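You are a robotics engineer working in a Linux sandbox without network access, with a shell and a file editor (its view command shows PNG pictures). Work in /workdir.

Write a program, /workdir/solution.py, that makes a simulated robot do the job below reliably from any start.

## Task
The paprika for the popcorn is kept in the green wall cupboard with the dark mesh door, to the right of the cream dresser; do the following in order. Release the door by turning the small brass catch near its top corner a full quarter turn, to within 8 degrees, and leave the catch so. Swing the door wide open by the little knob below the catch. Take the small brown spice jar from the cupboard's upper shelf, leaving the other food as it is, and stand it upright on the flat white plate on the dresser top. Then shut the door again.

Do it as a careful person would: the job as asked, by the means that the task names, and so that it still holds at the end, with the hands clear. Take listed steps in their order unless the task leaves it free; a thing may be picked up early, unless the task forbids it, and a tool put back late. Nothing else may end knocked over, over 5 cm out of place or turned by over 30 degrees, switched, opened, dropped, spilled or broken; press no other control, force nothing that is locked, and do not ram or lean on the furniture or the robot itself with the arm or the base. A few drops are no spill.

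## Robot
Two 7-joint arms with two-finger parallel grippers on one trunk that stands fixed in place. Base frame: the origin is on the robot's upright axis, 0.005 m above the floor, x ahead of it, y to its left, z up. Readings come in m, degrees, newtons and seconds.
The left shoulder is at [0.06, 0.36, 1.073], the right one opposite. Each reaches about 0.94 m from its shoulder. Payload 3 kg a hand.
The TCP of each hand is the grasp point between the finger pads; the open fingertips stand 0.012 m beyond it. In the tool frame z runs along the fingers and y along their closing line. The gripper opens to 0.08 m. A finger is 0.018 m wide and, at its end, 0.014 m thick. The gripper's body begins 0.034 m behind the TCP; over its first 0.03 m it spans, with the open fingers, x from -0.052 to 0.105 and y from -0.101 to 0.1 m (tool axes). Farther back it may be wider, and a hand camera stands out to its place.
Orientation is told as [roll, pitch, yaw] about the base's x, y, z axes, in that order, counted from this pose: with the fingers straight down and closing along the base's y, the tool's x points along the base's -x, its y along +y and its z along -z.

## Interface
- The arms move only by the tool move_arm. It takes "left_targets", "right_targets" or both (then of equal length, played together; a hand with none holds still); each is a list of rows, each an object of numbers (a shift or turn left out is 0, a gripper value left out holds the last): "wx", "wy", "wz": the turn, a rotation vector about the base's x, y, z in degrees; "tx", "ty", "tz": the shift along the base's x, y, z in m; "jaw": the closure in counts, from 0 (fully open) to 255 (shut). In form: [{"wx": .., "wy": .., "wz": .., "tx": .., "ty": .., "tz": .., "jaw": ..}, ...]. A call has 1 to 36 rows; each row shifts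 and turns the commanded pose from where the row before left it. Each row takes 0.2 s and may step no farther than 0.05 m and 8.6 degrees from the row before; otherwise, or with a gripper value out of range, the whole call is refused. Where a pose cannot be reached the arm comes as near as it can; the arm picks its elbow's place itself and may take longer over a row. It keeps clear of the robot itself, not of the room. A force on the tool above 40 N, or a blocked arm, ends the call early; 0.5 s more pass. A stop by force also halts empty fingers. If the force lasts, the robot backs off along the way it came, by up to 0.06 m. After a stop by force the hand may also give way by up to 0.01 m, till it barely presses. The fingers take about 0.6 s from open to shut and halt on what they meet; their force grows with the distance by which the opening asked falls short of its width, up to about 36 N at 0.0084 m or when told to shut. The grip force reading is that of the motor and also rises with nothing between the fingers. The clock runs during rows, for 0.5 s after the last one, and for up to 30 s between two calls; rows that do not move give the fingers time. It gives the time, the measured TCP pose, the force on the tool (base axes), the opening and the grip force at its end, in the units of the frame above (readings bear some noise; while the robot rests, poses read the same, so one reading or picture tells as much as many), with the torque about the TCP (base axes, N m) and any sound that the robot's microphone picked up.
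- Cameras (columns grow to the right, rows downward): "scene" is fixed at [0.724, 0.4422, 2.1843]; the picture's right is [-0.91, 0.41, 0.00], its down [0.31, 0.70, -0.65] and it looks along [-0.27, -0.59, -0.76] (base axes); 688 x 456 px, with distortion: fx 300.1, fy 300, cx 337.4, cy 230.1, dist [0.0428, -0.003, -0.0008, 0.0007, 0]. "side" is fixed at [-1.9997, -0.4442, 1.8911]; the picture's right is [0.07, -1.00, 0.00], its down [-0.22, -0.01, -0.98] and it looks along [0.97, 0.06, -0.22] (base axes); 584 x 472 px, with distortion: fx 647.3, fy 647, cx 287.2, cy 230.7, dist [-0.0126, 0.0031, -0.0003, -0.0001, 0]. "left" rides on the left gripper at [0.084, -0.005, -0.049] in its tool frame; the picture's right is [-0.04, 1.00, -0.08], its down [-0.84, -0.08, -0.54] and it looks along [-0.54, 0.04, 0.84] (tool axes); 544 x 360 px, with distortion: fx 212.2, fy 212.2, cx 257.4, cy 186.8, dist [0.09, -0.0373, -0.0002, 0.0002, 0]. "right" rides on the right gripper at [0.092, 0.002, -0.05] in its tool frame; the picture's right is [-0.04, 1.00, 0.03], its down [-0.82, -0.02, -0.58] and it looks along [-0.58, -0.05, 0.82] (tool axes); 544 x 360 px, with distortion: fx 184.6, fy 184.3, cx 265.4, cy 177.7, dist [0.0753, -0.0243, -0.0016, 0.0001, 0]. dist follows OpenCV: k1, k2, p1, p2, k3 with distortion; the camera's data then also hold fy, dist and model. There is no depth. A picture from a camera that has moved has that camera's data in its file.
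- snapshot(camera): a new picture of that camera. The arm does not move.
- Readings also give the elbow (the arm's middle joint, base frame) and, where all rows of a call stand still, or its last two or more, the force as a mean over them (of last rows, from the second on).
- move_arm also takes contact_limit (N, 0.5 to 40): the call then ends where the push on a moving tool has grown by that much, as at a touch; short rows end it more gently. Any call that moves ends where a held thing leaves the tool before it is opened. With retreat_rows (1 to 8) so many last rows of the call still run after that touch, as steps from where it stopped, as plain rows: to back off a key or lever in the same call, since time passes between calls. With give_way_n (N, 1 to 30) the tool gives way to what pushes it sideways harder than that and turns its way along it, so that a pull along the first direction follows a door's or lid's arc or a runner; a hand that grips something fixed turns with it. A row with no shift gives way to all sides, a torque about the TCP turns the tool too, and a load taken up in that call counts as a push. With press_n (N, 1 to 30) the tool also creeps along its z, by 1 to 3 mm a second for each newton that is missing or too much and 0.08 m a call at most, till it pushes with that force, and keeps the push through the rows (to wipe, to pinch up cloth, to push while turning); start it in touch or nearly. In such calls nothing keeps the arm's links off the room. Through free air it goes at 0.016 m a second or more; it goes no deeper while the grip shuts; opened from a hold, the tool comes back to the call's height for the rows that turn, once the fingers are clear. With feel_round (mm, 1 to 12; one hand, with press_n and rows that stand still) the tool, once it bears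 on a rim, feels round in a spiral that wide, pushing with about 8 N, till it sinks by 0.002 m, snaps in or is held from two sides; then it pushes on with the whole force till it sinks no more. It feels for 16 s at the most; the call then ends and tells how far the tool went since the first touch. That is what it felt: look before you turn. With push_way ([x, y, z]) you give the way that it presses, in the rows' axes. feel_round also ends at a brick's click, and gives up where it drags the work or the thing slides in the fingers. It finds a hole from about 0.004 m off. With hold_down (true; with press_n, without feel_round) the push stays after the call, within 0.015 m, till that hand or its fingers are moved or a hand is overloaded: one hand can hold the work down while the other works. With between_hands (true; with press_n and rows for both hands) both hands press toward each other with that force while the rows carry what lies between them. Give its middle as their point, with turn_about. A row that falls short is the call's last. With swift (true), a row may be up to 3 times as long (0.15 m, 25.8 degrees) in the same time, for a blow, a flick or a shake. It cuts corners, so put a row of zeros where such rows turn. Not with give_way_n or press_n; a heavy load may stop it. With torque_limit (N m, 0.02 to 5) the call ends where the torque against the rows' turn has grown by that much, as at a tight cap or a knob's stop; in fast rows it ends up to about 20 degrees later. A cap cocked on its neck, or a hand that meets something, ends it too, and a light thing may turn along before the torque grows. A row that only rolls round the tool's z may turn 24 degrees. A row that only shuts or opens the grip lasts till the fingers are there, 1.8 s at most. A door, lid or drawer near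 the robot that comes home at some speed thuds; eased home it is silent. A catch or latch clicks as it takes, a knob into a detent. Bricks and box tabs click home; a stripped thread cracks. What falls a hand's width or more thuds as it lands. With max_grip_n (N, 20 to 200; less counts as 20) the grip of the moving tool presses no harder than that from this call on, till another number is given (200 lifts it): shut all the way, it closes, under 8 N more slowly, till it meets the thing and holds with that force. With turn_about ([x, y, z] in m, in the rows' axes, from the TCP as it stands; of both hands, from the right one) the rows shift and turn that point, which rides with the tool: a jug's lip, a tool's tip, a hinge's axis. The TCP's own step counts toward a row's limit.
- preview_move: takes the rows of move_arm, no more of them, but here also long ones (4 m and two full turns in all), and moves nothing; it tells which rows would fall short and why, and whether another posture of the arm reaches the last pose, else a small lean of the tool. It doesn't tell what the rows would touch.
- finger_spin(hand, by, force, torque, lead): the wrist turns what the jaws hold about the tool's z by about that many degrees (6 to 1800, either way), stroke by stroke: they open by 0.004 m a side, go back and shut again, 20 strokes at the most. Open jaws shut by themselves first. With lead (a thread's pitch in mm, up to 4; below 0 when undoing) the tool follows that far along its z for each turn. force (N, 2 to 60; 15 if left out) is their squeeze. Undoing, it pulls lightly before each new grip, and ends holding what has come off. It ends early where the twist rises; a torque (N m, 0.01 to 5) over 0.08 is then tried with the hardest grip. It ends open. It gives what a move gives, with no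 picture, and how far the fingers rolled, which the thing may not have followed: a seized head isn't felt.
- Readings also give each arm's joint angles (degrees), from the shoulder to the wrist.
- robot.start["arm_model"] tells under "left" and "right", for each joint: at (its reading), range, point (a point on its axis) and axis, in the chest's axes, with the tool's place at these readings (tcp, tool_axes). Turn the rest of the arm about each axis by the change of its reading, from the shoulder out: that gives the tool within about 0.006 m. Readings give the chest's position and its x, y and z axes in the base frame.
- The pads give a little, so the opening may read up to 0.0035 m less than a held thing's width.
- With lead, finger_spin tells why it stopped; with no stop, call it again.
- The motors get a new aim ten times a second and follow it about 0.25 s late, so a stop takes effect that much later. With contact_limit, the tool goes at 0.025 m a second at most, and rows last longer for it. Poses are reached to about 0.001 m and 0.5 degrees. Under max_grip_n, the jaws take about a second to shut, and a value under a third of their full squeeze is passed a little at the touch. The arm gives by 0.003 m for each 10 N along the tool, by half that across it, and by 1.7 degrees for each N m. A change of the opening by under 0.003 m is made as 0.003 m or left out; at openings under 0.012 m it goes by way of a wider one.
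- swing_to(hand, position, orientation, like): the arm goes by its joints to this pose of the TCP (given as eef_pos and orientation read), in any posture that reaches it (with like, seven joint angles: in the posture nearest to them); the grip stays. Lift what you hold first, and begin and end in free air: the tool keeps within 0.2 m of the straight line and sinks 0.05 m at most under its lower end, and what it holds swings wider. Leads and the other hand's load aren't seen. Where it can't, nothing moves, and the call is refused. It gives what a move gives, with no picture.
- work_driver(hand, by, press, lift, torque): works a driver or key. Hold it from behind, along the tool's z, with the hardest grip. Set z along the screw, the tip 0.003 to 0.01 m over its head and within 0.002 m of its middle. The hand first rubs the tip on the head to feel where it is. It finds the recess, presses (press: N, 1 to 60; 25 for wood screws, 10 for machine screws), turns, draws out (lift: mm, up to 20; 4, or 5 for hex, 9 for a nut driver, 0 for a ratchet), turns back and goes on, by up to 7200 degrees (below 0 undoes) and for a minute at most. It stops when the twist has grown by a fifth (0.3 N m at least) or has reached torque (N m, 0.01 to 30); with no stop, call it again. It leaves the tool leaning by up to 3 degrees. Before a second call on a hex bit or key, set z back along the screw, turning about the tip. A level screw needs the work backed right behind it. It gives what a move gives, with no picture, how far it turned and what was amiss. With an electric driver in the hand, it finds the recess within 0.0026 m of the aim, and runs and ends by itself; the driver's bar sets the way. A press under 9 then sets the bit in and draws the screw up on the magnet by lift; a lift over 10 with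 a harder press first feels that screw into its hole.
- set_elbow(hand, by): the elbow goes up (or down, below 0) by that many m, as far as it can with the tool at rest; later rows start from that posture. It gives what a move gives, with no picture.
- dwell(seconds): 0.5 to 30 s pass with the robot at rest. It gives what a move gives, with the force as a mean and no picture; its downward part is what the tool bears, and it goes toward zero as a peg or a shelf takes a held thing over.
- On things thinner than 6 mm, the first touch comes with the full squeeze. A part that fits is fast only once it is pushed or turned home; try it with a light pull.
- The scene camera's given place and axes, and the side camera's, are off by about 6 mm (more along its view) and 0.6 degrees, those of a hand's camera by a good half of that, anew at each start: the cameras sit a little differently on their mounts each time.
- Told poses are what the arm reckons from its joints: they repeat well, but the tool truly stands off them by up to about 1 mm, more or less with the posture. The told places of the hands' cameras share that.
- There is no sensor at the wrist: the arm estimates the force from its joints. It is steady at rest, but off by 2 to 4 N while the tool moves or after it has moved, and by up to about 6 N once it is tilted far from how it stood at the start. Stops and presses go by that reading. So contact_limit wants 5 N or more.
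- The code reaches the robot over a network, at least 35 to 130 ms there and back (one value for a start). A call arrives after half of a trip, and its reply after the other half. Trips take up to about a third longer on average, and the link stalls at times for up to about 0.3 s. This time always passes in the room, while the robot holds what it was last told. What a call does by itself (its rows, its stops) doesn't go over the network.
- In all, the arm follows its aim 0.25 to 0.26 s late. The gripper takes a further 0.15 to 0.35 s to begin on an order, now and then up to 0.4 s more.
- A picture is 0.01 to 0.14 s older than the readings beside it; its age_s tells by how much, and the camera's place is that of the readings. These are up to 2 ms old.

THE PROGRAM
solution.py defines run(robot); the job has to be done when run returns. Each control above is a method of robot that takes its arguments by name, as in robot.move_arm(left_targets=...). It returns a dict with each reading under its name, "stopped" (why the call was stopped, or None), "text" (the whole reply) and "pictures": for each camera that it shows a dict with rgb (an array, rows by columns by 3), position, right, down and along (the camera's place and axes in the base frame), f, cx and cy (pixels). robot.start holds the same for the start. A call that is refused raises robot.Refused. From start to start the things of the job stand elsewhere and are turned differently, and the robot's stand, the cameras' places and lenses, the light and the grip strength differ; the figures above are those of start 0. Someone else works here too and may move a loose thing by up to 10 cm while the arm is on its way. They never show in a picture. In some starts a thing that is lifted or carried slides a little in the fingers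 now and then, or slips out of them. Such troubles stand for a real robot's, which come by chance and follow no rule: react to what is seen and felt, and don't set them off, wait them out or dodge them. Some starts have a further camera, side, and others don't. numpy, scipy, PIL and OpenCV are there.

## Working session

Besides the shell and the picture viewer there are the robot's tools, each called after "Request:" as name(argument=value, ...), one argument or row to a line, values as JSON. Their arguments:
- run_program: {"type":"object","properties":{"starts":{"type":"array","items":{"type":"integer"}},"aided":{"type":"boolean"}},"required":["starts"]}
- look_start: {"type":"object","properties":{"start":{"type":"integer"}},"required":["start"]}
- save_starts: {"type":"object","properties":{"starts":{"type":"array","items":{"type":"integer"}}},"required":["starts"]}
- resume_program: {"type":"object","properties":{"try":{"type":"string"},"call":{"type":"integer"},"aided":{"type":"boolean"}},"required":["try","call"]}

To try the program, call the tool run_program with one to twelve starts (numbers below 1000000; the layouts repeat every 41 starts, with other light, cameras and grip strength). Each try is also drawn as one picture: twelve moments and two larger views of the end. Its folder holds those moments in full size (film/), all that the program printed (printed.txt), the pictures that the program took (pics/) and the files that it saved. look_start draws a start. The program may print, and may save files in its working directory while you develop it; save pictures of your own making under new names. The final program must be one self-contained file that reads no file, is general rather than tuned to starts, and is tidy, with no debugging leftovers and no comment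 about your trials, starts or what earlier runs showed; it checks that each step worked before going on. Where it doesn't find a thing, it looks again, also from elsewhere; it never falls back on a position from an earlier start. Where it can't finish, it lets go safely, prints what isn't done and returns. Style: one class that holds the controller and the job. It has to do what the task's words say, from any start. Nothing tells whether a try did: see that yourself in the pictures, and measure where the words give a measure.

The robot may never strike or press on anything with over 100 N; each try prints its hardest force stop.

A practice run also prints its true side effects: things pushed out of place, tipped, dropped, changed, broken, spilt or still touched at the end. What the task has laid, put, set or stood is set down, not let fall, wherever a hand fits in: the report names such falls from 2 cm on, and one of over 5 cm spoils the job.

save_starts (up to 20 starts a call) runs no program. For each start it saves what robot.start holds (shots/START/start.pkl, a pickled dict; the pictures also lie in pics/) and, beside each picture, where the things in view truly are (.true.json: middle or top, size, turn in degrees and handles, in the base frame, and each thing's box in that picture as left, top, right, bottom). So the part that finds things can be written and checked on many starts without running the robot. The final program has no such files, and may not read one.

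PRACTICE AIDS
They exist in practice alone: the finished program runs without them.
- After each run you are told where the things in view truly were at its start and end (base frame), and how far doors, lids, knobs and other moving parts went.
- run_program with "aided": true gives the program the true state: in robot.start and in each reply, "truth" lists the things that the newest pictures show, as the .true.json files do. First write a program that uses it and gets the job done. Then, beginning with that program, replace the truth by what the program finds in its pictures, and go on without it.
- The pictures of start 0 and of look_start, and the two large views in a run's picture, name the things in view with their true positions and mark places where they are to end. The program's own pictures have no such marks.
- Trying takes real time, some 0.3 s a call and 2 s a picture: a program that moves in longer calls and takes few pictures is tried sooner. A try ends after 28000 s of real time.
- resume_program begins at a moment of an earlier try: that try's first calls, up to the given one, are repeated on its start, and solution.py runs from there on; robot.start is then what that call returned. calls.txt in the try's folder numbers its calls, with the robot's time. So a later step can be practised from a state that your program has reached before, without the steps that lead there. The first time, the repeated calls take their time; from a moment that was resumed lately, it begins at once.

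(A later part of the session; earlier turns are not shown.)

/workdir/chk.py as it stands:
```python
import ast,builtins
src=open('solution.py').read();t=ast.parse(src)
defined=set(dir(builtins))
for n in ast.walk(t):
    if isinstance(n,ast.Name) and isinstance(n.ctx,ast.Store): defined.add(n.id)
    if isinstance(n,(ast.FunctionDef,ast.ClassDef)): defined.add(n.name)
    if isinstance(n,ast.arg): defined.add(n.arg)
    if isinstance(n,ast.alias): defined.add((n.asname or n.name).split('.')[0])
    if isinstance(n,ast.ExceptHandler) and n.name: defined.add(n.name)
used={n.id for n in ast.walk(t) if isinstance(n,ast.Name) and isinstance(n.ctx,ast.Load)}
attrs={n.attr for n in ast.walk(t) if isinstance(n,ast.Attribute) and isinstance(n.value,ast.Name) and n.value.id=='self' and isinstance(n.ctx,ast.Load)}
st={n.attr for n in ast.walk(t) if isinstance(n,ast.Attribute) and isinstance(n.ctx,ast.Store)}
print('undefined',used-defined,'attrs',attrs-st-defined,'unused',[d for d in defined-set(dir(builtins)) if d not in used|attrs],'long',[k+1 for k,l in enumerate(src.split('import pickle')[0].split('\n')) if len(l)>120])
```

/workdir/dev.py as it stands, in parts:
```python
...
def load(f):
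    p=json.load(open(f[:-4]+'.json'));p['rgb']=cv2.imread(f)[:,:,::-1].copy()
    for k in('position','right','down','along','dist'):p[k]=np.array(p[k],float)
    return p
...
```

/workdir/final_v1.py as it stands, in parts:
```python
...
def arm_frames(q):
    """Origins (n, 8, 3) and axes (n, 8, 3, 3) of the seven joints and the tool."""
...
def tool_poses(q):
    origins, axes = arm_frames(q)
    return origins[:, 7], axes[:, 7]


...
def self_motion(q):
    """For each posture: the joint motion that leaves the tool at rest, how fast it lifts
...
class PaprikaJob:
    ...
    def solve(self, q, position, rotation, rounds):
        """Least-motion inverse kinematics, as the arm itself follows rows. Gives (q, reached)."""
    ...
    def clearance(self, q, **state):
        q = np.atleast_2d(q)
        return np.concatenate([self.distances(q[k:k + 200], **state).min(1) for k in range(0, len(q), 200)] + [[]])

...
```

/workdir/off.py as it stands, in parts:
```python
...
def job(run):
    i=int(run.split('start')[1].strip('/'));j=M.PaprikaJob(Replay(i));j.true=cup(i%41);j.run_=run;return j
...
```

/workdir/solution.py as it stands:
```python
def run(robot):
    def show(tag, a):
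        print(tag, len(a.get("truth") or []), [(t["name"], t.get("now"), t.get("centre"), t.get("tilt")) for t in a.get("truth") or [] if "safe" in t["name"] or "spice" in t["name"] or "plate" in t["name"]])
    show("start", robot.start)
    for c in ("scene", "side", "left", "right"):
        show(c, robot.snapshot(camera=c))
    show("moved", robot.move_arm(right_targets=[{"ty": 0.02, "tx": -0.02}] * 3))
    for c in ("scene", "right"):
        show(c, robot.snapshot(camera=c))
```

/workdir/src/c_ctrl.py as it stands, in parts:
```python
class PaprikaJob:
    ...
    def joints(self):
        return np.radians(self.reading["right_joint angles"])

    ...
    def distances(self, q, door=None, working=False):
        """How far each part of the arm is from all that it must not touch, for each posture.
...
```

Request:
resume_program(
  try="033_start22",
  call=178,
  aided=true,
)

```text
start 22: the program ran to its end; ended at 457 s after 7 calls; force stops 0; side effects: none; picture: runs/034_start22/film.png
truly, at the start (base frame, m): 
truly, at the end (base frame, m): meat safe catch middle [0.604, -0.799, 1.515], turned to 90.0 degrees (shut 0.0, open 90.0); meat safe door middle [0.393, -0.818, 1.419], turned to 0.0 degrees (shut 0.0, open 105.0); spice jar middle [0.621, 0.075, 0.904], turned 83.0 degrees; enamel plate middle [0.622, 0.079, 0.869], turned -1.0 degrees; dry salami middle [0.46, -0.886, 1.448], turned 155.0 degrees; grater crank middle [0.647, 0.458, 0.947], turned to 0.0 degrees (shut 0.0, open 360.0); lard pot middle [0.902, 0.501, 1.437], turned -91.0 degrees; lard pot lid middle [0.902, 0.501, 1.452], turned -91.0 degrees; sunflower oil bottle middle [0.921, 0.375, 1.556], turned -91.0 degrees
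truly, parts that move: meat safe catch turns from 0 (shut) to 90 (open) degrees: -0 at the start, -0 to 90 on the way, 90 at the end; meat safe door turns from 0 (shut) to 105 (open) degrees: 0 at the start, 0 to 105 on the way, 0 at the end; grater crank turns from 0 (shut) to 360 (open) degrees: 0 at the start, 0 to 0 on the way, 0 at the end; dial scale pan slides from 0 (shut) to 30 (open) mm: 0 at the start, 0 to 0 on the way, 0 at the end; egg cup drawer slides from 0 (shut) to 122 (open) mm: 0 at the start, 0 to 0 on the way, 0 at the end; cake candle drawer slides from 0 (shut) to 122 (open) mm: 0 at the start, 0 to 0 on the way, 0 at the end; napkin ring drawer slides from 0 (shut) to 122 (open) mm: 0 at the start, 0 to 0 on the way, 0 at the end; toothpick drawer slides from 0 (shut) to 122 (open) mm: 0 at the start, 0 to 0 on the way, 0 at the end
start 0 []
scene 0 []
side 0 []
left 0 []
right 0 []
moved 9 [('meat safe catch', 90.0, [0.604, -0.799, 1.515], None), ('meat safe door', 0.0, [0.393, -0.818, 1.419], None), ('spice jar', None, [0.621, 0.075, 0.904], 0), ('enamel plate', None, [0.622, 0.079, 0.869], 0)]
scene 9 [('meat safe catch', 90.0, [0.604, -0.799, 1.515], None), ('meat safe door', 0.0, [0.393, -0.818, 1.419], None), ('spice jar', None, [0.621, 0.075, 0.904], 0), ('enamel plate', None, [0.622, 0.079, 0.869], 0)]
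right 9 [('meat safe catch', 90.0, [0.604, -0.799, 1.515], None), ('meat safe door', 0.0, [0.393, -0.818, 1.419], None), ('spice jar', None, [0.621, 0.075, 0.904], 0), ('enamel plate', None, [0.622, 0.079, 0.869], 0)]
```

```bash
cd /workdir && cp final_v1.py solution.py && python chk.py; cat runs/033_start22/printed.txt
```

```text
undefined set() attrs set() unused ['_', '__init__', 'run'] long []
```

Request:
run_program(
  starts=[25,26,27,28,29,30],
)

```text
start 25: the program ran to its end; ended at 441 s after 156 calls; force stops 0; side effects: none; picture: runs/035_start25/film.png
truly, at the start (base frame, m): meat safe catch middle [0.608, -0.781, 1.497], turned to -0.0 degrees (shut 0.0, open 90.0); meat safe door middle [0.412, -0.805, 1.417], turned to 0.0 degrees (shut 0.0, open 105.0); spice jar middle [0.404, -0.855, 1.462], turned 120.0 degrees; enamel plate middle [0.616, 0.097, 0.867], turned 1.0 degrees; cheese wheel middle [0.314, -0.904, 1.249], turned 150.0 degrees; grater crank middle [0.63, 0.477, 0.945], turned to 0.0 degrees (shut 0.0, open 360.0); mould drawer middle [0.892, 0.05, 1.313], slid to 0.0 (shut 0.0, open 0.122)
truly, at the end (base frame, m): meat safe catch middle [0.623, -0.781, 1.513], turned to 90.0 degrees (shut 0.0, open 90.0); meat safe door middle [0.412, -0.805, 1.417], turned to -0.0 degrees (shut 0.0, open 105.0); spice jar middle [0.612, 0.096, 0.898], turned -153.0 degrees; enamel plate middle [0.616, 0.097, 0.867], turned 1.0 degrees; dry salami middle [0.537, -0.878, 1.446], turned 149.0 degrees; grater crank middle [0.63, 0.477, 0.945], turned to 0.0 degrees (shut 0.0, open 360.0); dry salami middle [0.506, -0.982, 1.446], turned -179.0 degrees; ham sandwich middle [0.529, -0.92, 1.23]; tea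 ball drawer middle [0.903, -0.627, 1.313], slid to 0.0 (shut 0.0, open 0.122); napkin ring drawer middle [0.901, -0.514, 1.313], slid to 0.0 (shut 0.0, open 0.122); cheese wheel middle [0.314, -0.904, 1.249], turned 150.0 degrees; mould drawer middle [0.892, 0.05, 1.313], slid to 0.0 (shut 0.0, open 0.122)
truly, parts that move: meat safe catch turns from 0 (shut) to 90 (open) degrees: -0 at the start, -0 to 90 on the way, 90 at the end; meat safe door turns from 0 (shut) to 105 (open) degrees: 0 at the start, 0 to 105 on the way, -0 at the end; grater crank turns from 0 (shut) to 360 (open) degrees: 0 at the start, 0 to 0 on the way, 0 at the end; mould drawer slides from 0 (shut) to 122 (open) mm: 0 at the start, 0 to 0 on the way, 0 at the end; dial scale pan slides from 0 (shut) to 30 (open) mm: 0 at the start, 0 to 0 on the way, 0 at the end; tea ball drawer slides from 0 (shut) to 122 (open) mm: 0 at the start, 0 to 0 on the way, 0 at the end; napkin ring drawer slides from 0 (shut) to 122 (open) mm: 0 at the start, 0 to 0 on the way, 0 at the end; calendar weekday dial turns from 0 (shut) to 270 (open) degrees: 85.9 at the start, 85.9 to 85.9 on the way, 85.9 at the end
At 351 s: the right upper arm leant on something, up to 16 N
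At 351 s: stopped (right hand): the arm was blocked (upper arm on something outside); the commanded pose is now the measured one
At 366 s: the right upper arm leant on something, up to 6 N

start 26: the program ran to its end; ended at 268 s after 116 calls; force stops 0; side effects: none; picture: runs/035_start26/film.png
truly, at the start (base frame, m): meat safe catch middle [0.524, -0.883, 1.504], turned to -0.0 degrees (shut 0.0, open 90.0); meat safe door middle [0.327, -0.879, 1.423], turned to 0.0 degrees (shut 0.0, open 105.0); spice jar middle [0.263, -0.899, 1.472], turned -103.0 degrees; enamel plate middle [0.653, -0.014, 0.874], turned -7.0 degrees; cheese wheel middle [0.221, -0.995, 1.254], turned 50.0 degrees; grater crank middle [0.72, 0.361, 0.951], turned to 0.0 degrees (shut 0.0, open 360.0); lard pot middle [0.978, 0.375, 1.441], turned -97.0 degrees; lard pot lid middle [0.978, 0.375, 1.457], turned -97.0 degrees; dry salami middle [0.42, -0.967, 1.453], turned 159.0 degrees
truly, at the end (base frame, m): meat safe catch middle [0.539, -0.885, 1.519], turned to 90.0 degrees (shut 0.0, open 90.0); meat safe door middle [0.327, -0.879, 1.423], turned to -0.0 degrees (shut 0.0, open 105.0); spice jar middle [0.649, -0.001, 0.908], turned -9.0 degrees; enamel plate middle [0.653, -0.014, 0.874], turned -7.0 degrees; dry salami middle [0.42, -0.967, 1.453], turned 159.0 degrees; grater crank middle [0.72, 0.361, 0.951], turned to 0.0 degrees (shut 0.0, open 360.0); dry salami middle [0.396, -1.061, 1.453], turned 173.0 degrees; ham sandwich middle [0.426, -1.008, 1.237]; tea ball drawer middle [0.838, -0.77, 1.32], slid to 0.0 (shut 0.0, open 0.122); napkin ring drawer middle [0.852, -0.658, 1.32], slid to 0.0 (shut 0.0, open 0.122); lard pot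 middle [0.978, 0.375, 1.441], turned -97.0 degrees; lard pot lid middle [0.978, 0.375, 1.457], turned -97.0 degrees; cheese wheel middle [0.221, -0.995, 1.254], turned 50.0 degrees
truly, parts that move: meat safe catch turns from 0 (shut) to 90 (open) degrees: -0 at the start, -0 to 90 on the way, 90 at the end; meat safe door turns from 0 (shut) to 105 (open) degrees: 0 at the start, 0 to 105 on the way, -0 at the end; grater crank turns from 0 (shut) to 360 (open) degrees: 0 at the start, 0 to 0 on the way, 0 at the end; dial scale pan slides from 0 (shut) to 30 (open) mm: 0 at the start, 0 to 0 on the way, 0 at the end; egg cup drawer slides from 0 (shut) to 122 (open) mm: 0 at the start, 0 to 0 on the way, 0 at the end; tea ball drawer slides from 0 (shut) to 122 (open) mm: 0 at the start, 0 to 0 on the way, 0 at the end; napkin ring drawer slides from 0 (shut) to 122 (open) mm: 0 at the start, 0 to 0 on the way, 0 at the end; calendar weekday dial turns from 0 (shut) to 270 (open) degrees: 160.6 at the start, 160.6 to 160.6 on the way, 160.6 at the end

start 27: the program ran to its end; ended at 423 s after 169 calls; force stops 0; side effects: none; picture: runs/035_start27/film.png
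truly, at the start (base frame, m): meat safe catch middle [0.755, -0.676, 1.499], turned to -0.0 degrees (shut 0.0, open 90.0); meat safe door middle [0.563, -0.718, 1.418], turned to 0.0 degrees (shut 0.0, open 105.0); spice jar middle [0.52, -0.888, 1.466], turned 6.0 degrees; enamel plate middle [0.684, 0.199, 0.869], turned 6.0 degrees; cheese wheel middle [0.542, -0.885, 1.253], turned 140.0 degrees; left shutter middle [0.099, -0.92, 1.649], turned to 166.0 degrees (shut 0.0, open 170.0); sandwich press lid middle [0.038, -0.759, 0.942], turned to -0.0 degrees (shut 0.0, open 100.0); mould drawer middle [0.963, 0.178, 1.315], slid to 0.0 (shut 0.0, open 0.122); grater crank middle [0.664, 0.579, 0.946], turned to 0.0 degrees (shut 0.0, open 360.0); enamel mug middle [0.934, 0.146, 1.439], turned -134.0 degrees
truly, at the end (base frame, m): meat safe catch middle [0.77, -0.675, 1.514], turned to 90.0 degrees (shut 0.0, open 90.0); meat safe door middle [0.563, -0.718, 1.418], turned to 0.0 degrees (shut 0.0, open 105.0); spice jar middle [0.679, 0.204, 0.902], turned 87.0 degrees; enamel plate middle [0.684, 0.199, 0.869], turned 6.0 degrees; dry salami middle [0.679, -0.788, 1.447], turned -178.0 degrees; dry salami middle [0.687, -0.874, 1.447], turned -173.0 degrees; ham sandwich middle [0.689, -0.821, 1.232]; mould drawer middle [0.963, 0.178, 1.315], slid to 0.0 (shut 0.0, open 0.122); grater crank middle [0.664, 0.579, 0.946], turned to 0.0 degrees (shut 0.0, open 360.0); tea ball drawer middle [1.036, -0.496, 1.315], slid to 0.0 (shut 0.0, open 0.122); napkin ring drawer middle [1.023, -0.383, 1.315], slid to 0.0 (shut 0.0, open 0.122); enamel mug middle [0.934, 0.146, 1.439], turned -134.0 degrees
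truly, parts that move: meat safe catch turns from 0 (shut) to 90 (open) degrees: -0 at the start, -0 to 90 on the way, 90 at the end; meat safe door turns from 0 (shut) to 105 (open) degrees: 0 at the start, 0 to 105 on the way, 0 at the end; left shutter turns from 0 (shut) to 170 (open) degrees: 166 at the start, 166 to 166 on the way, 166 at the end; sandwich press lid turns from 0 (shut) to 100 (open) degrees: -0 at the start, -0 to -0 on the way, -0 at the end; mould drawer slides from 0 (shut) to 122 (open) mm: 0 at the start, 0 to 0 on the way, 0 at the end; grater crank turns from 0 (shut) to 360 (open) degrees: 0 at the start, 0 to 0 on the way, 0 at the end; napkin ring drawer slides from 0 (shut) to 122 (open) mm: 0 at the start, 0 to 0 on the way, 0 at the end; tea ball drawer slides from 0 (shut) to 122 (open) mm: 0 at the start, 0 to 0 on the way, 0 at the end

start 28: the program ran to its end; ended at 345 s after 129 calls; force stops 0; side effects: none; picture: runs/035_start28/film.png
truly, at the start (base frame, m): meat safe catch middle [0.751, -0.732, 1.505], turned to -0.0 degrees (shut 0.0, open 90.0); meat safe door middle [0.558, -0.775, 1.424], turned to 0.0 degrees (shut 0.0, open 105.0); spice jar middle [0.422, -0.889, 1.474], turned -131.0 degrees; enamel plate middle [0.675, 0.143, 0.875], turned 6.0 degrees; grater crank middle [0.653, 0.523, 0.952], turned to 0.0 degrees (shut 0.0, open 360.0); sandwich press lid middle [0.034, -0.818, 0.948], turned to -0.0 degrees (shut 0.0, open 100.0); cheese wheel middle [0.477, -0.926, 1.259], turned 146.0 degrees; lard pot middle [0.9, 0.596, 1.442], turned -84.0 degrees; lard pot lid middle [0.9, 0.596, 1.458], turned -84.0 degrees; sunflower oil bottle middle [0.934, 0.474, 1.561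], turned -84.0 degrees; mould drawer middle [0.954, 0.123, 1.321], slid to 0.0 (shut 0.0, open 0.122)
truly, at the end (base frame, m): meat safe catch middle [0.766, -0.73, 1.52], turned to 90.0 degrees (shut 0.0, open 90.0); meat safe door middle [0.558, -0.775, 1.424], turned to -0.0 degrees (shut 0.0, open 105.0); spice jar middle [0.673, 0.146, 0.91], turned -5.0 degrees; enamel plate middle [0.673, 0.143, 0.875], turned 7.0 degrees; dry salami middle [0.679, -0.84, 1.454], turned -162.0 degrees; grater crank middle [0.653, 0.523, 0.952], turned to 0.0 degrees (shut 0.0, open 360.0); dry salami middle [0.669, -0.942, 1.454], turned -173.0 degrees; ham sandwich middle [0.685, -0.877, 1.238]; napkin ring drawer middle [1.017, -0.438, 1.321], slid to 0.0 (shut 0.0, open 0.122); tea ball drawer middle [1.03, -0.55, 1.321], slid to 0.0 (shut 0.0, open 0.122); lard pot middle [0.9, 0.596, 1.442], turned -84.0 degrees; lard pot lid middle [0.9, 0.596, 1.458], turned -84.0 degrees; sunflower oil bottle middle [0.934, 0.474, 1.561], turned -84.0 degrees; mould drawer middle [0.954, 0.123, 1.321], slid to 0.0 (shut 0.0, open 0.122)
truly, parts that move: meat safe catch turns from 0 (shut) to 90 (open) degrees: -0 at the start, -0 to 90 on the way, 90 at the end; meat safe door turns from 0 (shut) to 105 (open) degrees: 0 at the start, 0 to 105 on the way, -0 at the end; grater crank turns from 0 (shut) to 360 (open) degrees: 0 at the start, 0 to 0 on the way, 0 at the end; sandwich press lid turns from 0 (shut) to 100 (open) degrees: -0 at the start, -0 to -0 on the way, -0 at the end; mould drawer slides from 0 (shut) to 122 (open) mm: 0 at the start, 0 to 0 on the way, 0 at the end; tea ball drawer slides from 0 (shut) to 122 (open) mm: 0 at the start, 0 to 0 on the way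, 0 at the end; napkin ring drawer slides from 0 (shut) to 122 (open) mm: 0 at the start, 0 to 0 on the way, 0 at the end; egg cup drawer slides from 0 (shut) to 122 (open) mm: 0 at the start, 0 to 0 on the way, 0 at the end

start 29: the program ran to its end; ended at 327 s after 143 calls; force stops 0; side effects: none; picture: runs/035_start29/film.png
truly, at the start (base frame, m): 
truly, at the end (base frame, m): meat safe catch middle [0.655, -0.752, 1.519], turned to 90.0 degrees (shut 0.0, open 90.0); meat safe door middle [0.445, -0.784, 1.423], turned to -0.0 degrees (shut 0.0, open 105.0); spice jar middle [0.606, 0.126, 0.91], turned 173.0 degrees; enamel plate middle [0.615, 0.125, 0.874], turned 3.0 degrees; dry salami middle [0.551, -0.889, 1.453], turned -180.0 degrees; lard pot middle [0.867, 0.565, 1.441], turned -87.0 degrees; grater crank middle [0.615, 0.506, 0.951], turned to 0.0 degrees (shut 0.0, open 360.0); lard pot lid middle [0.867, 0.565, 1.457], turned -87.0 degrees; dry salami middle [0.545, -0.95, 1.453], turned -177.0 degrees; sunflower oil bottle middle [0.893, 0.441, 1.56], turned -87.0 degrees; ham sandwich middle [0.566, -0.894, 1.237]; mould drawer middle [0.892, 0.089, 1.32], slid to 0.0 (shut 0.0, open 0.122); napkin ring drawer middle [0.923, -0.474, 1.32], slid to 0.0 (shut 0.0, open 0.122); tea ball drawer middle [0.929, -0.587, 1.32], slid to 0.0 (shut 0.0, open 0.122); bench light switch middle [0.983, 0.256, 1.207], turned to 30.0 degrees (shut -30.0, open 30.0); enamel mug middle [0.862, 0.059, 1.444], turned -137.0 degrees
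truly, parts that move: meat safe catch turns from 0 (shut) to 90 (open) degrees: -0 at the start, -0 to 90 on the way, 90 at the end; meat safe door turns from 0 (shut) to 105 (open) degrees: 0 at the start, 0 to 105 on the way, -0 at the end; grater crank turns from 0 (shut) to 360 (open) degrees: 0 at the start, 0 to 0 on the way, 0 at the end; mould drawer slides from 0 (shut) to 122 (open) mm: 0 at the start, 0 to 0 on the way, 0 at the end; bench light switch turns from -30 (shut) to 30 (open) degrees: 30 at the start, 30 to 30 on the way, 30 at the end; dial scale pan slides from 0 (shut) to 30 (open) mm: 0 at the start, 0 to 0 on the way, 0 at the end; tea ball drawer slides from 0 (shut) to 122 (open) mm: 0 at the start, 0 to 0 on the way, 0 at the end; napkin ring drawer slides from 0 (shut) to 122 (open) mm: 0 at the start, 0 to 0 on the way, 0 at the end

start 30: the program ran to its end; ended at 436 s after 155 calls; force stops 0; side effects: none; picture: runs/035_start30/film.png
truly, at the start (base frame, m): 
truly, at the end (base frame, m): meat safe catch middle [0.636, -0.815, 1.511], turned to 90.0 degrees (shut 0.0, open 90.0); meat safe door middle [0.424, -0.82, 1.415], turned to -0.0 degrees (shut 0.0, open 105.0); spice jar middle [0.705, 0.058, 0.9], turned -76.0 degrees; enamel plate middle [0.705, 0.061, 0.865], turned -4.0 degrees; dry salami middle [0.477, -0.916, 1.444], turned -163.0 degrees; grater crank middle [0.753, 0.438, 0.943], turned to 0.0 degrees (shut 0.0, open 360.0); ham sandwich middle [0.53, -0.944, 1.228]; dry salami middle [0.502, -1.005, 1.444], turned 176.0 degrees; napkin ring drawer middle [0.936, -0.573, 1.311], slid to 0.0 (shut 0.0, open 0.122); tea ball drawer middle [0.929, -0.685, 1.311], slid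 to 0.0 (shut 0.0, open 0.122)
truly, parts that move: meat safe catch turns from 0 (shut) to 90 (open) degrees: -0 at the start, -0 to 90 on the way, 90 at the end; meat safe door turns from 0 (shut) to 105 (open) degrees: 0 at the start, 0 to 105 on the way, -0 at the end; grater crank turns from 0 (shut) to 360 (open) degrees: 0 at the start, 0 to 0 on the way, 0 at the end; tea ball drawer slides from 0 (shut) to 122 (open) mm: 0 at the start, 0 to 0 on the way, 0 at the end; napkin ring drawer slides from 0 (shut) to 122 (open) mm: 0 at the start, 0 to 0 on the way, 0 at the end; calendar weekday dial turns from 0 (shut) to 270 (open) degrees: 248.6 at the start, 248.6 to 248.6 on the way, 248.6 at the end; dial scale pan slides from 0 (shut) to 30 (open) mm: 0 at the start, 0 to 0 on the way, 0 at the end; left shutter turns from 0 (shut) to 170 (open) degrees: 169.5 at the start, 169.5 to 169.5 on the way, 169.5 at the end
```

```bash
cd /workdir && awk '$2>315 && $2<400' runs/035_start25/calls.txt | tr '\n' ';'; ls runs/035_start25/pics | grep png | tr '\n' ' '; ls runs/035_start25/film; cat src/x_t10.py nr.py
```

```text
122 328.0 s move_arm;123 333.6 s move_arm;124 339.2 s move_arm;125 345.1 s move_arm;126 350.0 s move_arm;127 351.3 s set_elbow;128 366.0 s move_arm;129 371.9 s move_arm;130 377.4 s move_arm;131 382.8 s move_arm;132 388.0 s move_arm;133 389.0 s set_elbow;134 390.5 s set_elbow;135 393.2 s move_arm;136 394.8 s move_arm;137 394.9 s snapshot;138 398.9 s move_arm;000_left.png 000_right.png 000_scene.png 000_side.png 004_right.png 010_right.png 015_right.png 023_right.png 043_right.png 059_right.png 071_right.png 077_right.png 105_right.png 110_right.png 112_right.png 123_left.png 134_left.png 135_right.png 139_left.png 141_left.png 144_right.png 150_right.png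 172_right.png 185_right.png 192_right.png 00_0s.png
01_25s.png
02_56s.png
03_73s.png
04_102s.png
05_127s.png
06_167s.png
07_200s.png
08_251s.png
09_302s.png
10_393s.png
11_441s.png
def resumed(robot,i,snap):
    sp=Spy(robot);sp.start=pickle.load(open(f'/workdir/shots/{i}/start.pkl','rb'));j=Dev(sp);j.reading=robot.start;j.aim=j.pose()
    j.__dict__.update(pickle.load(open('/workdir/runs/'+snap,'rb'))['state']);return j
def run(robot):
    j=resumed(robot,19,'026_start19/snap09J.pkl');GRASPS[:]=[(.5,.012,.004,.72,0)]
    def jar(tag):
        j.look();t=j.robot.truth['spice jar'];print('JAR',tag,j.to_cupboard(np.array(t['centre'])),(t['centre']-j.pose()[0])@j.pose()[1],t['tilt'],j.gap(),j.pose()[1][2],j.held)
    for n in('reach_jar','lift_jar','back_out','carry_to','see_held_jar','lower_jar','leave_jar','set_gap'):
        def g(*a,f=getattr(j,n),n=n):
            r=f(*a);jar(n);return r
        setattr(j,n,g)
    global FIRM_GRIP
    FIRM_GRIP=1,1;j.survey_shelf=lambda:0
    j.take_jar() and j.stand_jar()
    print(' '*2500)
from off import *
np.set_printoptions(precision=3,suppress=True,linewidth=200)
run='runs/'+sys.argv[1];j=state(sorted(glob.glob(run+'/snap*J.pkl'))[0]);print(err(j));L=pickle.load(open(run+'/log.pkl','rb'))
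T={int(m[1]):float(m[2]) for l in open(run+'/printed.txt') if (m:=re.match(r'\s+(\d+) \S+ \[.*?\] t([\d.]+)',l))}
fit=j.hinge,j.axes
for n in map(int,sys.argv[2:]):
    r=next(x[2] for x in L if x[2]['time_s']==T[n]);j.reading=r;q=j.joints();print(n,'tcp err',(tool_poses(q)[0][0]-j.pose()[0])*1000,'T',r['right_wrist_torque'],'F',np.array(r['right_wrist_force'])@j.axes)
    for nm,(j.hinge,j.axes) in(('fit',fit),('true',j.true)):
        P,rad=j.bulk(q);P=j.to_cupboard(P[0]);d=box_distance(P,CASE_BOXES)-rad;f=j.from_case(P[None],rad)[0];dd=box_distance(P@turn('z',j.door),DOOR_BOX)-rad
        fr=np.r_[j.ball_frame,[8]*60];B=np.vstack([j.balls,np.zeros((60,4))])
        print('  ',nm,*[f'{t} {x.min()*1000:.1f} f{fr[x.argmin()]} {B[x.argmin(),:3]} at {P[x.argmin()]};' for t,x in(('case',d),('all',f),('door',dd))])
```

View /workdir/runs/035_start25/film.png

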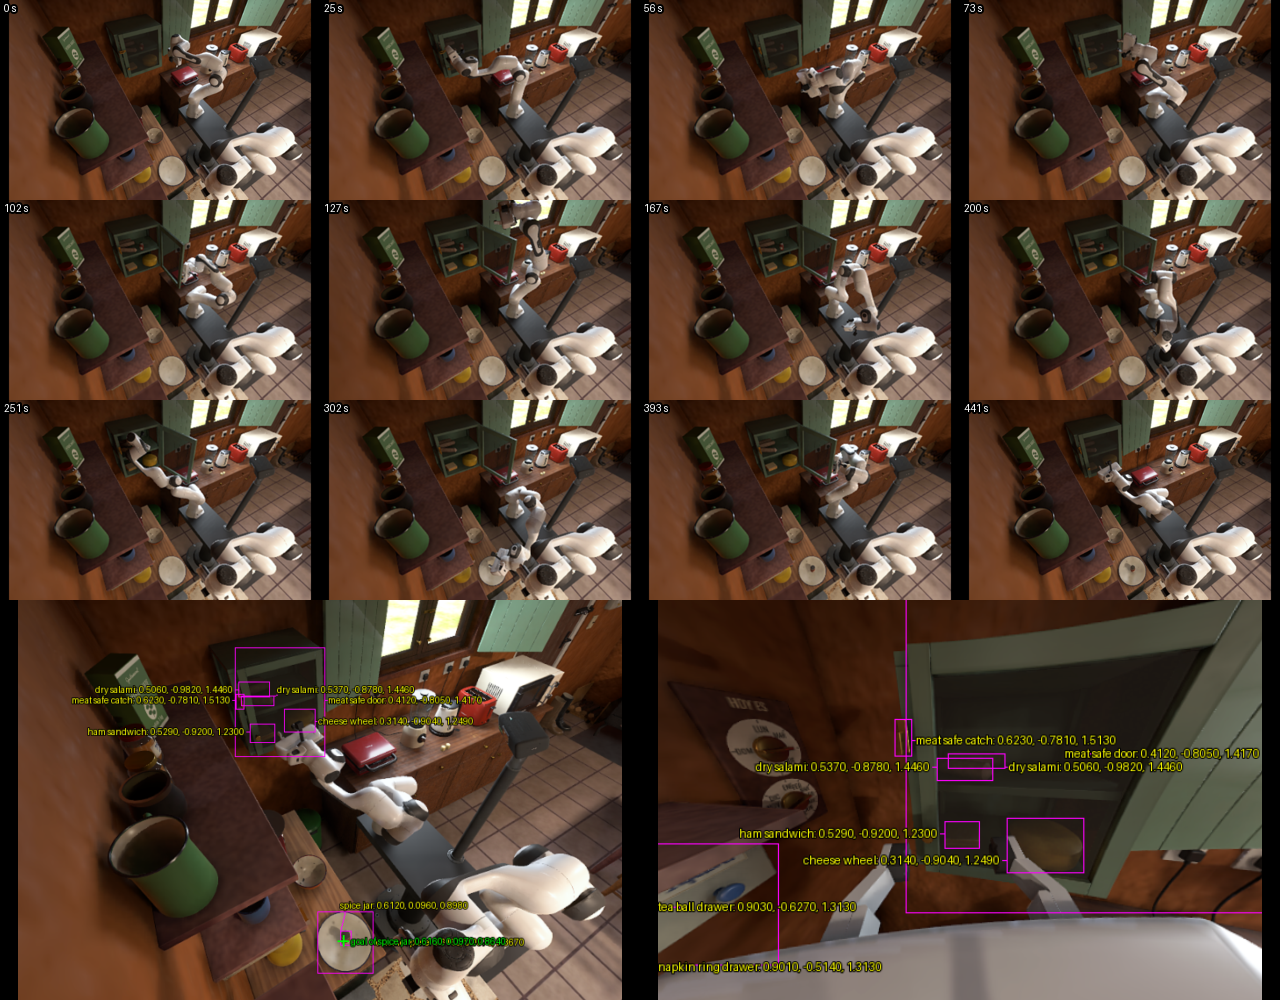

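```bash
cd /workdir && cat > solution.py <<'E'
def run(robot):
    print({k: v for k, v in robot.start.items() if k.startswith("right")})
E
```

```text
(no output)
```

Request:
resume_program(
  try="035_start25",
  call=126,
)

```text
start 25: the program ran to its end; ended at 350 s after 0 calls; force stops 0; side effects: none; picture: runs/036_start25/film.png
truly, at the start (base frame, m): meat safe catch middle [0.608, -0.781, 1.497], turned to -0.0 degrees (shut 0.0, open 90.0); meat safe door middle [0.412, -0.805, 1.417], turned to 0.0 degrees (shut 0.0, open 105.0); spice jar middle [0.404, -0.855, 1.462], turned 120.0 degrees; enamel plate middle [0.616, 0.097, 0.867], turned 1.0 degrees; cheese wheel middle [0.314, -0.904, 1.249], turned 150.0 degrees; grater crank middle [0.63, 0.477, 0.945], turned to 0.0 degrees (shut 0.0, open 360.0); mould drawer middle [0.892, 0.05, 1.313], slid to 0.0 (shut 0.0, open 0.122)
truly, at the end (base frame, m): meat safe catch middle [0.623, -0.781, 1.513], turned to 90.0 degrees (shut 0.0, open 90.0); meat safe door middle [0.171, -0.609, 1.417], turned to 105.0 degrees (shut 0.0, open 105.0); spice jar middle [0.612, 0.096, 0.898], turned -153.0 degrees; enamel plate middle [0.616, 0.097, 0.867], turned 1.0 degrees; grater crank middle [0.63, 0.477, 0.945], turned to 0.0 degrees (shut 0.0, open 360.0); mould drawer middle [0.892, 0.05, 1.313], slid to 0.0 (shut 0.0, open 0.122)
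truly, parts that move: meat safe catch turns from 0 (shut) to 90 (open) degrees: -0 at the start, -0 to 90 on the way, 90 at the end; meat safe door turns from 0 (shut) to 105 (open) degrees: 0 at the start, 0 to 105 on the way, 105 at the end; grater crank turns from 0 (shut) to 360 (open) degrees: 0 at the start, 0 to 0 on the way, 0 at the end; mould drawer slides from 0 (shut) to 122 (open) mm: 0 at the start, 0 to 0 on the way, 0 at the end; dial scale pan slides from 0 (shut) to 30 (open) mm: 0 at the start, 0 to 0 on the way, 0 at the end; left shutter turns from 0 (shut) to 170 (open) degrees: 166 at the start, 166 to 166 on the way, 166 at the end; piping drawer slides from 0 (shut) to 122 (open) mm: 0 at the start, 0 to 0 on the way, 0 at the end; popcorn maker switch turns from -30 (shut) to 30 (open) degrees: -30 at the start, -30 to -30 on the way, -30 at the end
{'right_eef_pos': [0.19, -0.4208, 1.0487], 'right_orientation': [-128.4, -9.1, -77.5], 'right_wrist_force': [0.9, 0.3, 0.3], 'right_wrist_torque': [-0.33, 0.14, 0.43], 'right_finger_gap': 0.0546, 'right_gripper_force': 0.2, 'right_joint angles': [20.7, 20.3, -23.4, 148.7, -15.4, 138.6, 87.7], 'right_elbow': [0.241, -0.327, 1.3431], "right joints allow a turn about the tool's z of": [0.0, -340.0]}
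```

Request:
resume_program(
  try="035_start25",
  call=127,
)

```text
start 25: the program ran to its end; ended at 351 s after 0 calls; force stops 0; side effects: meat safe door is still touched; picture: runs/037_start25/film.png
truly, at the start (base frame, m): meat safe catch middle [0.608, -0.781, 1.497], turned to -0.0 degrees (shut 0.0, open 90.0); meat safe door middle [0.412, -0.805, 1.417], turned to 0.0 degrees (shut 0.0, open 105.0); spice jar middle [0.404, -0.855, 1.462], turned 120.0 degrees; enamel plate middle [0.616, 0.097, 0.867], turned 1.0 degrees; cheese wheel middle [0.314, -0.904, 1.249], turned 150.0 degrees; grater crank middle [0.63, 0.477, 0.945], turned to 0.0 degrees (shut 0.0, open 360.0); mould drawer middle [0.892, 0.05, 1.313], slid to 0.0 (shut 0.0, open 0.122)
truly, at the end (base frame, m): meat safe catch middle [0.623, -0.781, 1.513], turned to 90.0 degrees (shut 0.0, open 90.0); meat safe door middle [0.171, -0.609, 1.417], turned to 105.0 degrees (shut 0.0, open 105.0); spice jar middle [0.612, 0.096, 0.898], turned -153.0 degrees; enamel plate middle [0.616, 0.097, 0.867], turned 1.0 degrees; grater crank middle [0.63, 0.477, 0.945], turned to 0.0 degrees (shut 0.0, open 360.0); mould drawer middle [0.892, 0.05, 1.313], slid to 0.0 (shut 0.0, open 0.122)
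truly, parts that move: meat safe catch turns from 0 (shut) to 90 (open) degrees: -0 at the start, -0 to 90 on the way, 90 at the end; meat safe door turns from 0 (shut) to 105 (open) degrees: 0 at the start, 0 to 105 on the way, 105 at the end; grater crank turns from 0 (shut) to 360 (open) degrees: 0 at the start, 0 to 0 on the way, 0 at the end; mould drawer slides from 0 (shut) to 122 (open) mm: 0 at the start, 0 to 0 on the way, 0 at the end
{'right_eef_pos': [0.1903, -0.42, 1.0488], 'right_orientation': [-128.3, -9.0, -77.2], 'right_wrist_force': [1.0, 0.9, 0.8], 'right_wrist_torque': [-0.31, 0.17, 0.32], 'right_finger_gap': 0.0546, 'right_gripper_force': 0.2, 'right_joint angles': [5.0, 18.8, -9.2, 148.3, -14.5, 139.9, 93.7], 'right_elbow': [0.239, -0.358, 1.3461], 'right hand out of reach, approached as far as the arm can': 'row 1'}
```

Request:
save_starts(
  starts=[20,21,22,23,24,25,26,27,28,29,30],
)

```text
shots/20: start.pkl, pics/000_scene.true.json, pics/000_right.true.json, pics/000_left.true.json, pics/000_side.true.json
shots/21: start.pkl, pics/000_scene.true.json, pics/000_right.true.json, pics/000_left.true.json, pics/000_side.true.json
shots/22: start.pkl, 
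shots/23: start.pkl, pics/000_scene.true.json, pics/000_right.true.json, pics/000_left.true.json, pics/000_side.true.json
shots/24: start.pkl, pics/000_scene.true.json, pics/000_right.true.json, pics/000_left.true.json, pics/000_side.true.json
shots/25: start.pkl, pics/000_scene.true.json, pics/000_right.true.json, pics/000_left.true.json, pics/000_side.true.json
shots/26: start.pkl, pics/000_scene.true.json, pics/000_right.true.json, pics/000_left.true.json, pics/000_side.true.json
shots/27: start.pkl, pics/000_scene.true.json, pics/000_right.true.json, pics/000_left.true.json, pics/000_side.true.json
shots/28: start.pkl, pics/000_scene.true.json, pics/000_right.true.json, pics/000_left.true.json, pics/000_side.true.json
shots/29: start.pkl, 
shots/30: start.pkl, 
```

```bash
cd /workdir && cp final_v1.py solution.py && export OMP_NUM_THREADS=1 && cat > q27.py <<'E'
from off import *
np.set_printoptions(precision=4,suppress=True,linewidth=200)
j=job('start25');j.hinge,j.axes=j.true;j.door=105
a=np.radians([20.7, 20.3, -23.4, 148.7, -15.4, 138.6, 87.7]);b=np.radians([5.0, 18.8, -9.2, 148.3, -14.5, 139.9, 93.7])
for q in(a,b): print(self_motion(q)[1],arm_frames(q)[0][0,3],j.clearance(q))
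for s in(1,-1):
  q=a;d=s*(b-a)
  for k in range(14):
    i,l,m=self_motion(q);d=i[0]*np.sign(i[0]@d);print(np.degrees(q).round(),abs(l),arm_frames(q)[0][0,3],j.clearance(q));q=j.solve(q+.1*d,*tool_poses(a),3)[0][0]
  print()
# what set_elbow really did in the logged runs
rows=[]
for r in sorted(glob.glob('runs/0[23]*/log.pkl')):
    L=pickle.load(open(r,'rb'))
    for (_,_,p),(n,k,c) in zip(L,L[1:]):
        if n=='set_elbow':
            q0,q1=np.radians(p['right_joint angles']),np.radians(c['right_joint angles']);dz=arm_frames(q1)[0][0,3,2]-arm_frames(q0)[0][0,3,2]
            rows.append((k['by'],(k['by']-dz)*np.sign(k['by']),abs(self_motion(q0)[1][0]),abs(self_motion(q1)[1][0]),np.linalg.norm(q1-q0),arm_frames(q0)[0][0,3,2]-p['right_elbow'][2]))
R=np.array(rows);print(len(R))
for lo,hi in((0,.03),(.03,.05),(.05,.08),(.08,.12),(.12,1)):
    m=(R[:,3]>=lo)&(R[:,3]<hi);print(lo,hi,m.sum(),np.percentile(R[m,1],[0,10,50,90,100]) if m.any() else'')
print(np.percentile(R[:,5],[0,10,50,90,100]))
E
python q27.py
```

```text
[0.0113] [ 0.2406 -0.3268  1.3431] [0.021]
[0.0032] [ 0.2394 -0.3575  1.3459] [0.0048]
[ 21.  20. -23. 149. -15. 139.  88.] [0.0113] [ 0.2406 -0.3268  1.3431] [0.021]
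[ 17.  20. -20. 149. -15. 139.  89.] [0.0088] [ 0.2404 -0.3354  1.3441] [0.017]
[ 12.  19. -16. 148. -15. 139.  91.] [0.0067] [ 0.2402 -0.3436  1.3449] [0.0125]
[  8.  19. -13. 148. -15. 140.  92.] [0.0048] [ 0.2399 -0.3516  1.3455] [0.0082]
[  4.  19.  -9. 148. -14. 140.  94.] [0.0031] [ 0.2395 -0.3594  1.3458] [0.004]
[  0.  19.  -5. 148. -14. 140.  95.] [0.0015] [ 0.239  -0.3671  1.3461] [-0.0001]
[ -4.  19.  -2. 148. -14. 141.  97.] [0.0001] [ 0.2384 -0.3746  1.3461] [-0.0042]
[ -8.  19.   2. 148. -14. 141.  98.] [0.0016] [ 0.2378 -0.3822  1.3461] [-0.0094]
[-12.  19.   6. 148. -13. 141. 100.] [0.0032] [ 0.237  -0.3898  1.3458] [-0.0146]
[-16.  19.   9. 148. -13. 142. 102.] [0.0049] [ 0.2362 -0.3975  1.3454] [-0.0202]
[-20.  19.  13. 148. -13. 142. 103.] [0.0067] [ 0.2352 -0.4054  1.3448] [-0.026]
[-25.  20.  17. 148. -12. 142. 105.] [0.0088] [ 0.2342 -0.4134  1.3441] [-0.0319]
[-29.  20.  20. 148. -12. 142. 107.] [0.0111] [ 0.2329 -0.4218  1.3431] [-0.0378]
[-33.  21.  24. 147. -12. 143. 108.] [0.0138] [ 0.2315 -0.4305  1.3418] [-0.0439]

[ 21.  20. -23. 149. -15. 139.  88.] [0.0113] [ 0.2406 -0.3268  1.3431] [0.021]
[ 25.  21. -27. 149. -16. 138.  86.] [0.0141] [ 0.2406 -0.3178  1.3418] [0.025]
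[ 29.  22. -30. 149. -16. 138.  84.] [0.0175] [ 0.2405 -0.3083  1.3403] [0.0291]
[ 33.  23. -34. 149. -16. 137.  82.] [0.0216] [ 0.2402 -0.2983  1.3383] [0.0327]
[ 37.  24. -37. 149. -16. 137.  80.] [0.0266] [ 0.2397 -0.2875  1.3359] [0.0365]
[ 41.  25. -40. 149. -17. 136.  78.] [0.0325] [ 0.239  -0.2761  1.333 ] [0.0406]
[ 45.  26. -44. 150. -17. 136.  76.] [0.0396] [ 0.238  -0.2638  1.3294] [0.043]
[ 49.  28. -47. 150. -17. 135.  73.] [0.0481] [ 0.2366 -0.2506  1.325 ] [0.0427]
[ 52.  30. -49. 150. -17. 134.  71.] [0.058] [ 0.2348 -0.2366  1.3197] [0.0425]
[ 56.  32. -52. 150. -17. 133.  68.] [0.0692] [ 0.2325 -0.2217  1.3134] [0.0424]
[ 59.  35. -54. 150. -17. 133.  65.] [0.0815] [ 0.2296 -0.2062  1.3059] [0.0424]
[ 62.  37. -56. 151. -17. 132.  62.] [0.0946] [ 0.2261 -0.1901  1.2971] [0.0425]
[ 65.  40. -58. 151. -17. 131.  58.] [0.1082] [ 0.2218 -0.1737  1.287 ] [0.0426]
[ 68.  43. -60. 151. -17. 130.  55.] [0.1218] [ 0.2168 -0.1574  1.2755] [0.0428]

735
0 0.03 0 
0.03 0.05 35 [-0.0005  0.0013  0.0031  0.0045  0.0056]
0.05 0.08 344 [-0.0043 -0.0006  0.0022  0.005   0.0073]
0.08 0.12 272 [-0.0064 -0.0022  0.0014  0.0052  0.0085]
0.12 1 84 [-0.0044 -0.0025  0.0013  0.0077  0.0103]
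[-0.0008 -0.0004  0.      0.0004  0.0008]
```

```bash
cd /workdir && export OMP_NUM_THREADS=1 && cat > q28.py <<'E'
from off import *
np.set_printoptions(precision=3,suppress=True,linewidth=220)
j=job('start0');rows=[]
for r in sorted(glob.glob('runs/0[23]*/log.pkl')):
    L=pickle.load(open(r,'rb'))
    for (_,_,p),(n,k,c) in zip(L,L[1:]):
        if n!='move_arm' or c['stopped'] or 'jaw' in k['right_targets'][0]: continue
        q=np.radians(p['right_joint angles'])[None];P,R=tool_poses(q);Q=[q[0]];j.reading=c
        for row in k['right_targets']:
            P=P+[row.get(a,0) for a in('tx','ty','tz')];R=Rotation.from_rotvec([row.get(a,0) for a in('wx','wy','wz')],degrees=True).as_matrix()@R
            q=j.solve(q,P,R,4)[0];Q.append(q[0])
        Q=np.array(Q);q1=j.joints();d=j.distances(Q)
        rows.append((np.linalg.norm(arm_frames(q1)[0][0,3]-arm_frames(Q[-1])[0][0,3]),d[:,-10].min(),np.degrees(np.minimum(Q-j.low,j.high-Q)).min(),np.minimum(Q-j.low,j.high-Q).min(0).argmin()+1,self_motion(Q)[2].min(),len(Q),*np.degrees(Q[0]).round(),*np.degrees(Q[-1]).round(),*np.degrees(q1-Q[-1]).round()))
R=np.array(rows);np.save('/tmp/drift',R);print(len(R),np.percentile(R[:,0],[50,90,99]))
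for r in R[np.argsort(-R[:,0])[:25]]: print(r[:6],r[6:13],r[13:20],r[20:])
for lo,hi in((0,.04),(.04,.05),(.05,.06),(.06,.08),(.08,1)):
    m=(R[:,1]>=lo)&(R[:,1]<hi);print(lo,hi,m.sum(),np.percentile(R[m,0],[50,90,99,100]) if m.any() else '')
a=np.radians([20.7, 20.3, -23.4, 148.7, -15.4, 138.6, 87.7]);print(j.distances(a)[0,-10:])
E
python q28.py
```

```text
3483 [0.002 0.007 0.056]
[ 0.128  0.063 51.4    5.     0.021 25.   ] [ -28.   13.   67.   90. -113.  114. -120.] [-71. -16.  62.  80. -17. 102. -73.] [-22.  32.  54.  -3. -31.  15.  19.]
[ 0.114  0.082  4.366  2.     0.149 10.   ] [-96. -93.  15. 168. 102. 101.   6.] [-102.  -94.   39.  160.  122.   80.   13.] [ 16.  13.  -2.  -2.  -7. -17.  -8.]
[ 0.113  0.071  3.389  2.     0.174 10.   ] [-102.  -92.   14.  161.   91.  105.  -10.] [-109.  -96.   36.  154.  109.   87.    1.] [ 17.  13.   0.  -1.  -8. -18.  -4.]
[ 0.094  0.072  4.526  2.     0.173 10.   ] [-99. -92.  14. 162.  91. 103.  -9.] [-106.  -94.   36.  154.  108.   85.    1.] [ 14.  10.  -0.  -1.  -7. -15.  -3.]
[0.091 0.073 4.289 2.    0.186 9.   ] [-32. -92. -13. 160.  45.  80.  -5.] [-26. -95. -31. 151.  33. 100.  -8.] [-14.   8.   1.  -1.   6.   9. -11.]
[ 0.089  0.062  5.092  2.     0.182 10.   ] [-102.  -89.    8.  159.   81.  105.  -22.] [-109.  -94.   31.  154.  100.   88.  -10.] [ 14.   8.   0.  -0.  -7. -15.  -1.]
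[ 0.089  0.076  4.634  2.     0.171 10.   ] [-89. -92.  16. 161.  96. 106.  -4.] [-96. -94.  37. 154. 113.  88.   6.] [ 13.  10.  -0.  -1.  -7. -14.  -4.]
[0.087 0.078 3.508 2.    0.173 9.   ] [-17. -88.  -8. 162.  47.  60.  -1.] [-15. -95. -26. 156.  35.  84.  -2.] [-14.   7.   1.  -1.   9.   9. -10.]
[ 0.087  0.081  5.238  2.     0.148 10.   ] [-104.  -89.   14.  166.  106.  115.    7.] [-107.  -94.   37.  160.  126.   91.   15.] [ 12.   9.  -2.  -1.  -7. -12.  -7.]
[ 0.087  0.075  3.337  2.     0.187 14.   ] [-133.  -87.   20.  103.   76.   78.   26.] [-151.  -96.   52.  114.   96.   60.   34.] [ 10.  15.   9.   0. -13. -16.   0.]
[ 0.085  0.053  6.004  2.     0.162 15.   ] [  20.   76. -143.   93.   58.   71. -172.] [  31.   92. -146.   98.   44.   92. -145.] [ 15. -12.  11.   2. -17.  -9.  11.]
[ 0.083  0.073  4.187  2.     0.208 11.   ] [-128.  -89.   47.  120.   79.   85.   -8.] [-147.  -95.   57.  116.  103.   52.   43.] [  8.  15.   8.  -1. -10. -14.  -2.]
[0.08  0.076 4.563 2.    0.224 8.   ] [-23. -92. -46. 137.  23. 108.  -4.] [-27. -94. -44. 145.  26. 103.  -5.] [-10.  10.   0.  -1.   6.   6. -10.]
[ 0.08   0.064  2.966  2.     0.148 19.   ] [-119.  -79.   30.   85.   57.  104.  -18.] [-149.  -96.   54.  111.   98.   56.   45.] [  9.  15.   9.  -0. -12. -15.  -1.]
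[ 0.077  0.076  4.048  2.     0.171 14.   ] [-123.  -82.   25.   95.   64.  100.   15.] [-141.  -95.   49.  107.   91.   67.   33.] [ 10.  13.  10.   1. -13. -15.   1.]
[ 0.074  0.083  6.783  2.     0.156 10.   ] [-89. -92.  18. 167. 104.  94.   5.] [-97. -91.  42. 157. 123.  74.  11.] [ 10.   9.  -2.  -1.  -4. -10.  -6.]
[0.073 0.073 5.042 2.    0.203 6.   ] [-142.  -92.   59.  113.  108.   50.   44.] [-145.  -94.   59.  118.  107.   46.   45.] [  7.  14.   7.  -1.  -8. -13.  -3.]
[ 0.073  0.081  6.494  2.     0.162 10.   ] [-92. -92.  18. 165. 101.  97.   2.] [-100.  -92.   40.  156.  119.   77.   10.] [ 10.   9.  -1.  -1.  -4. -11.  -5.]
[ 0.07   0.08   6.506  2.     0.164 10.   ] [-92. -92.  17. 164. 100.  97.   0.] [-100.  -92.   40.  155.  118.   78.    8.] [ 10.   8.  -1.  -1.  -4. -10.  -4.]
[0.07  0.075 4.971 2.    0.197 7.   ] [-144.  -91.   42.  110.   83.   66.   31.] [-148.  -94.   56.  114.   99.   54.   42.] [  7.  13.   7.  -0. -10. -13.  -1.]
[0.07  0.066 5.93  2.    0.224 7.   ] [-28. -90. -42. 137.  21. 102. -16.] [-32. -93. -39. 146.  23.  98. -17.] [-10.   8.   1.  -1.   6.   5.  -9.]
[0.068 0.062 6.03  2.    0.182 9.   ] [-26. -88. -14. 161.  36.  63. -16.] [-23. -93. -32. 152.  25.  87. -21.] [-10.   6.   1.  -1.   7.   5.  -9.]
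[0.067 0.066 6.501 2.    0.219 8.   ] [-25. -89. -37. 141.  25.  95. -16.] [-28. -92. -34. 149.  28.  91. -16.] [-10.   7.   1.  -1.   6.   6.  -8.]
[0.067 0.081 5.051 2.    0.197 8.   ] [-17. -90. -34. 150.  36.  90.   2.] [-19. -94. -29. 157.  40.  86.   2.] [-10.   6.   1.  -1.   6.   8.  -7.]
[0.066 0.077 4.472 2.    0.204 7.   ] [-15. -92. -33. 147.  31.  94.  -2.] [-17. -95. -29. 155.  36.  88.  -3.] [-10.   6.   1.  -1.   6.   7.  -7.]
0 0.04 82 [0.001 0.004 0.018 0.048]
0.04 0.05 346 [0.001 0.004 0.015 0.027]
0.05 0.06 881 [0.002 0.006 0.043 0.085]
0.06 0.08 1689 [0.002 0.011 0.067 0.128]
0.08 1 485 [0.002 0.005 0.03  0.114]
[0.044 1.    0.549 0.982 0.177 1.037 0.282 0.219 0.794 1.   ]
```

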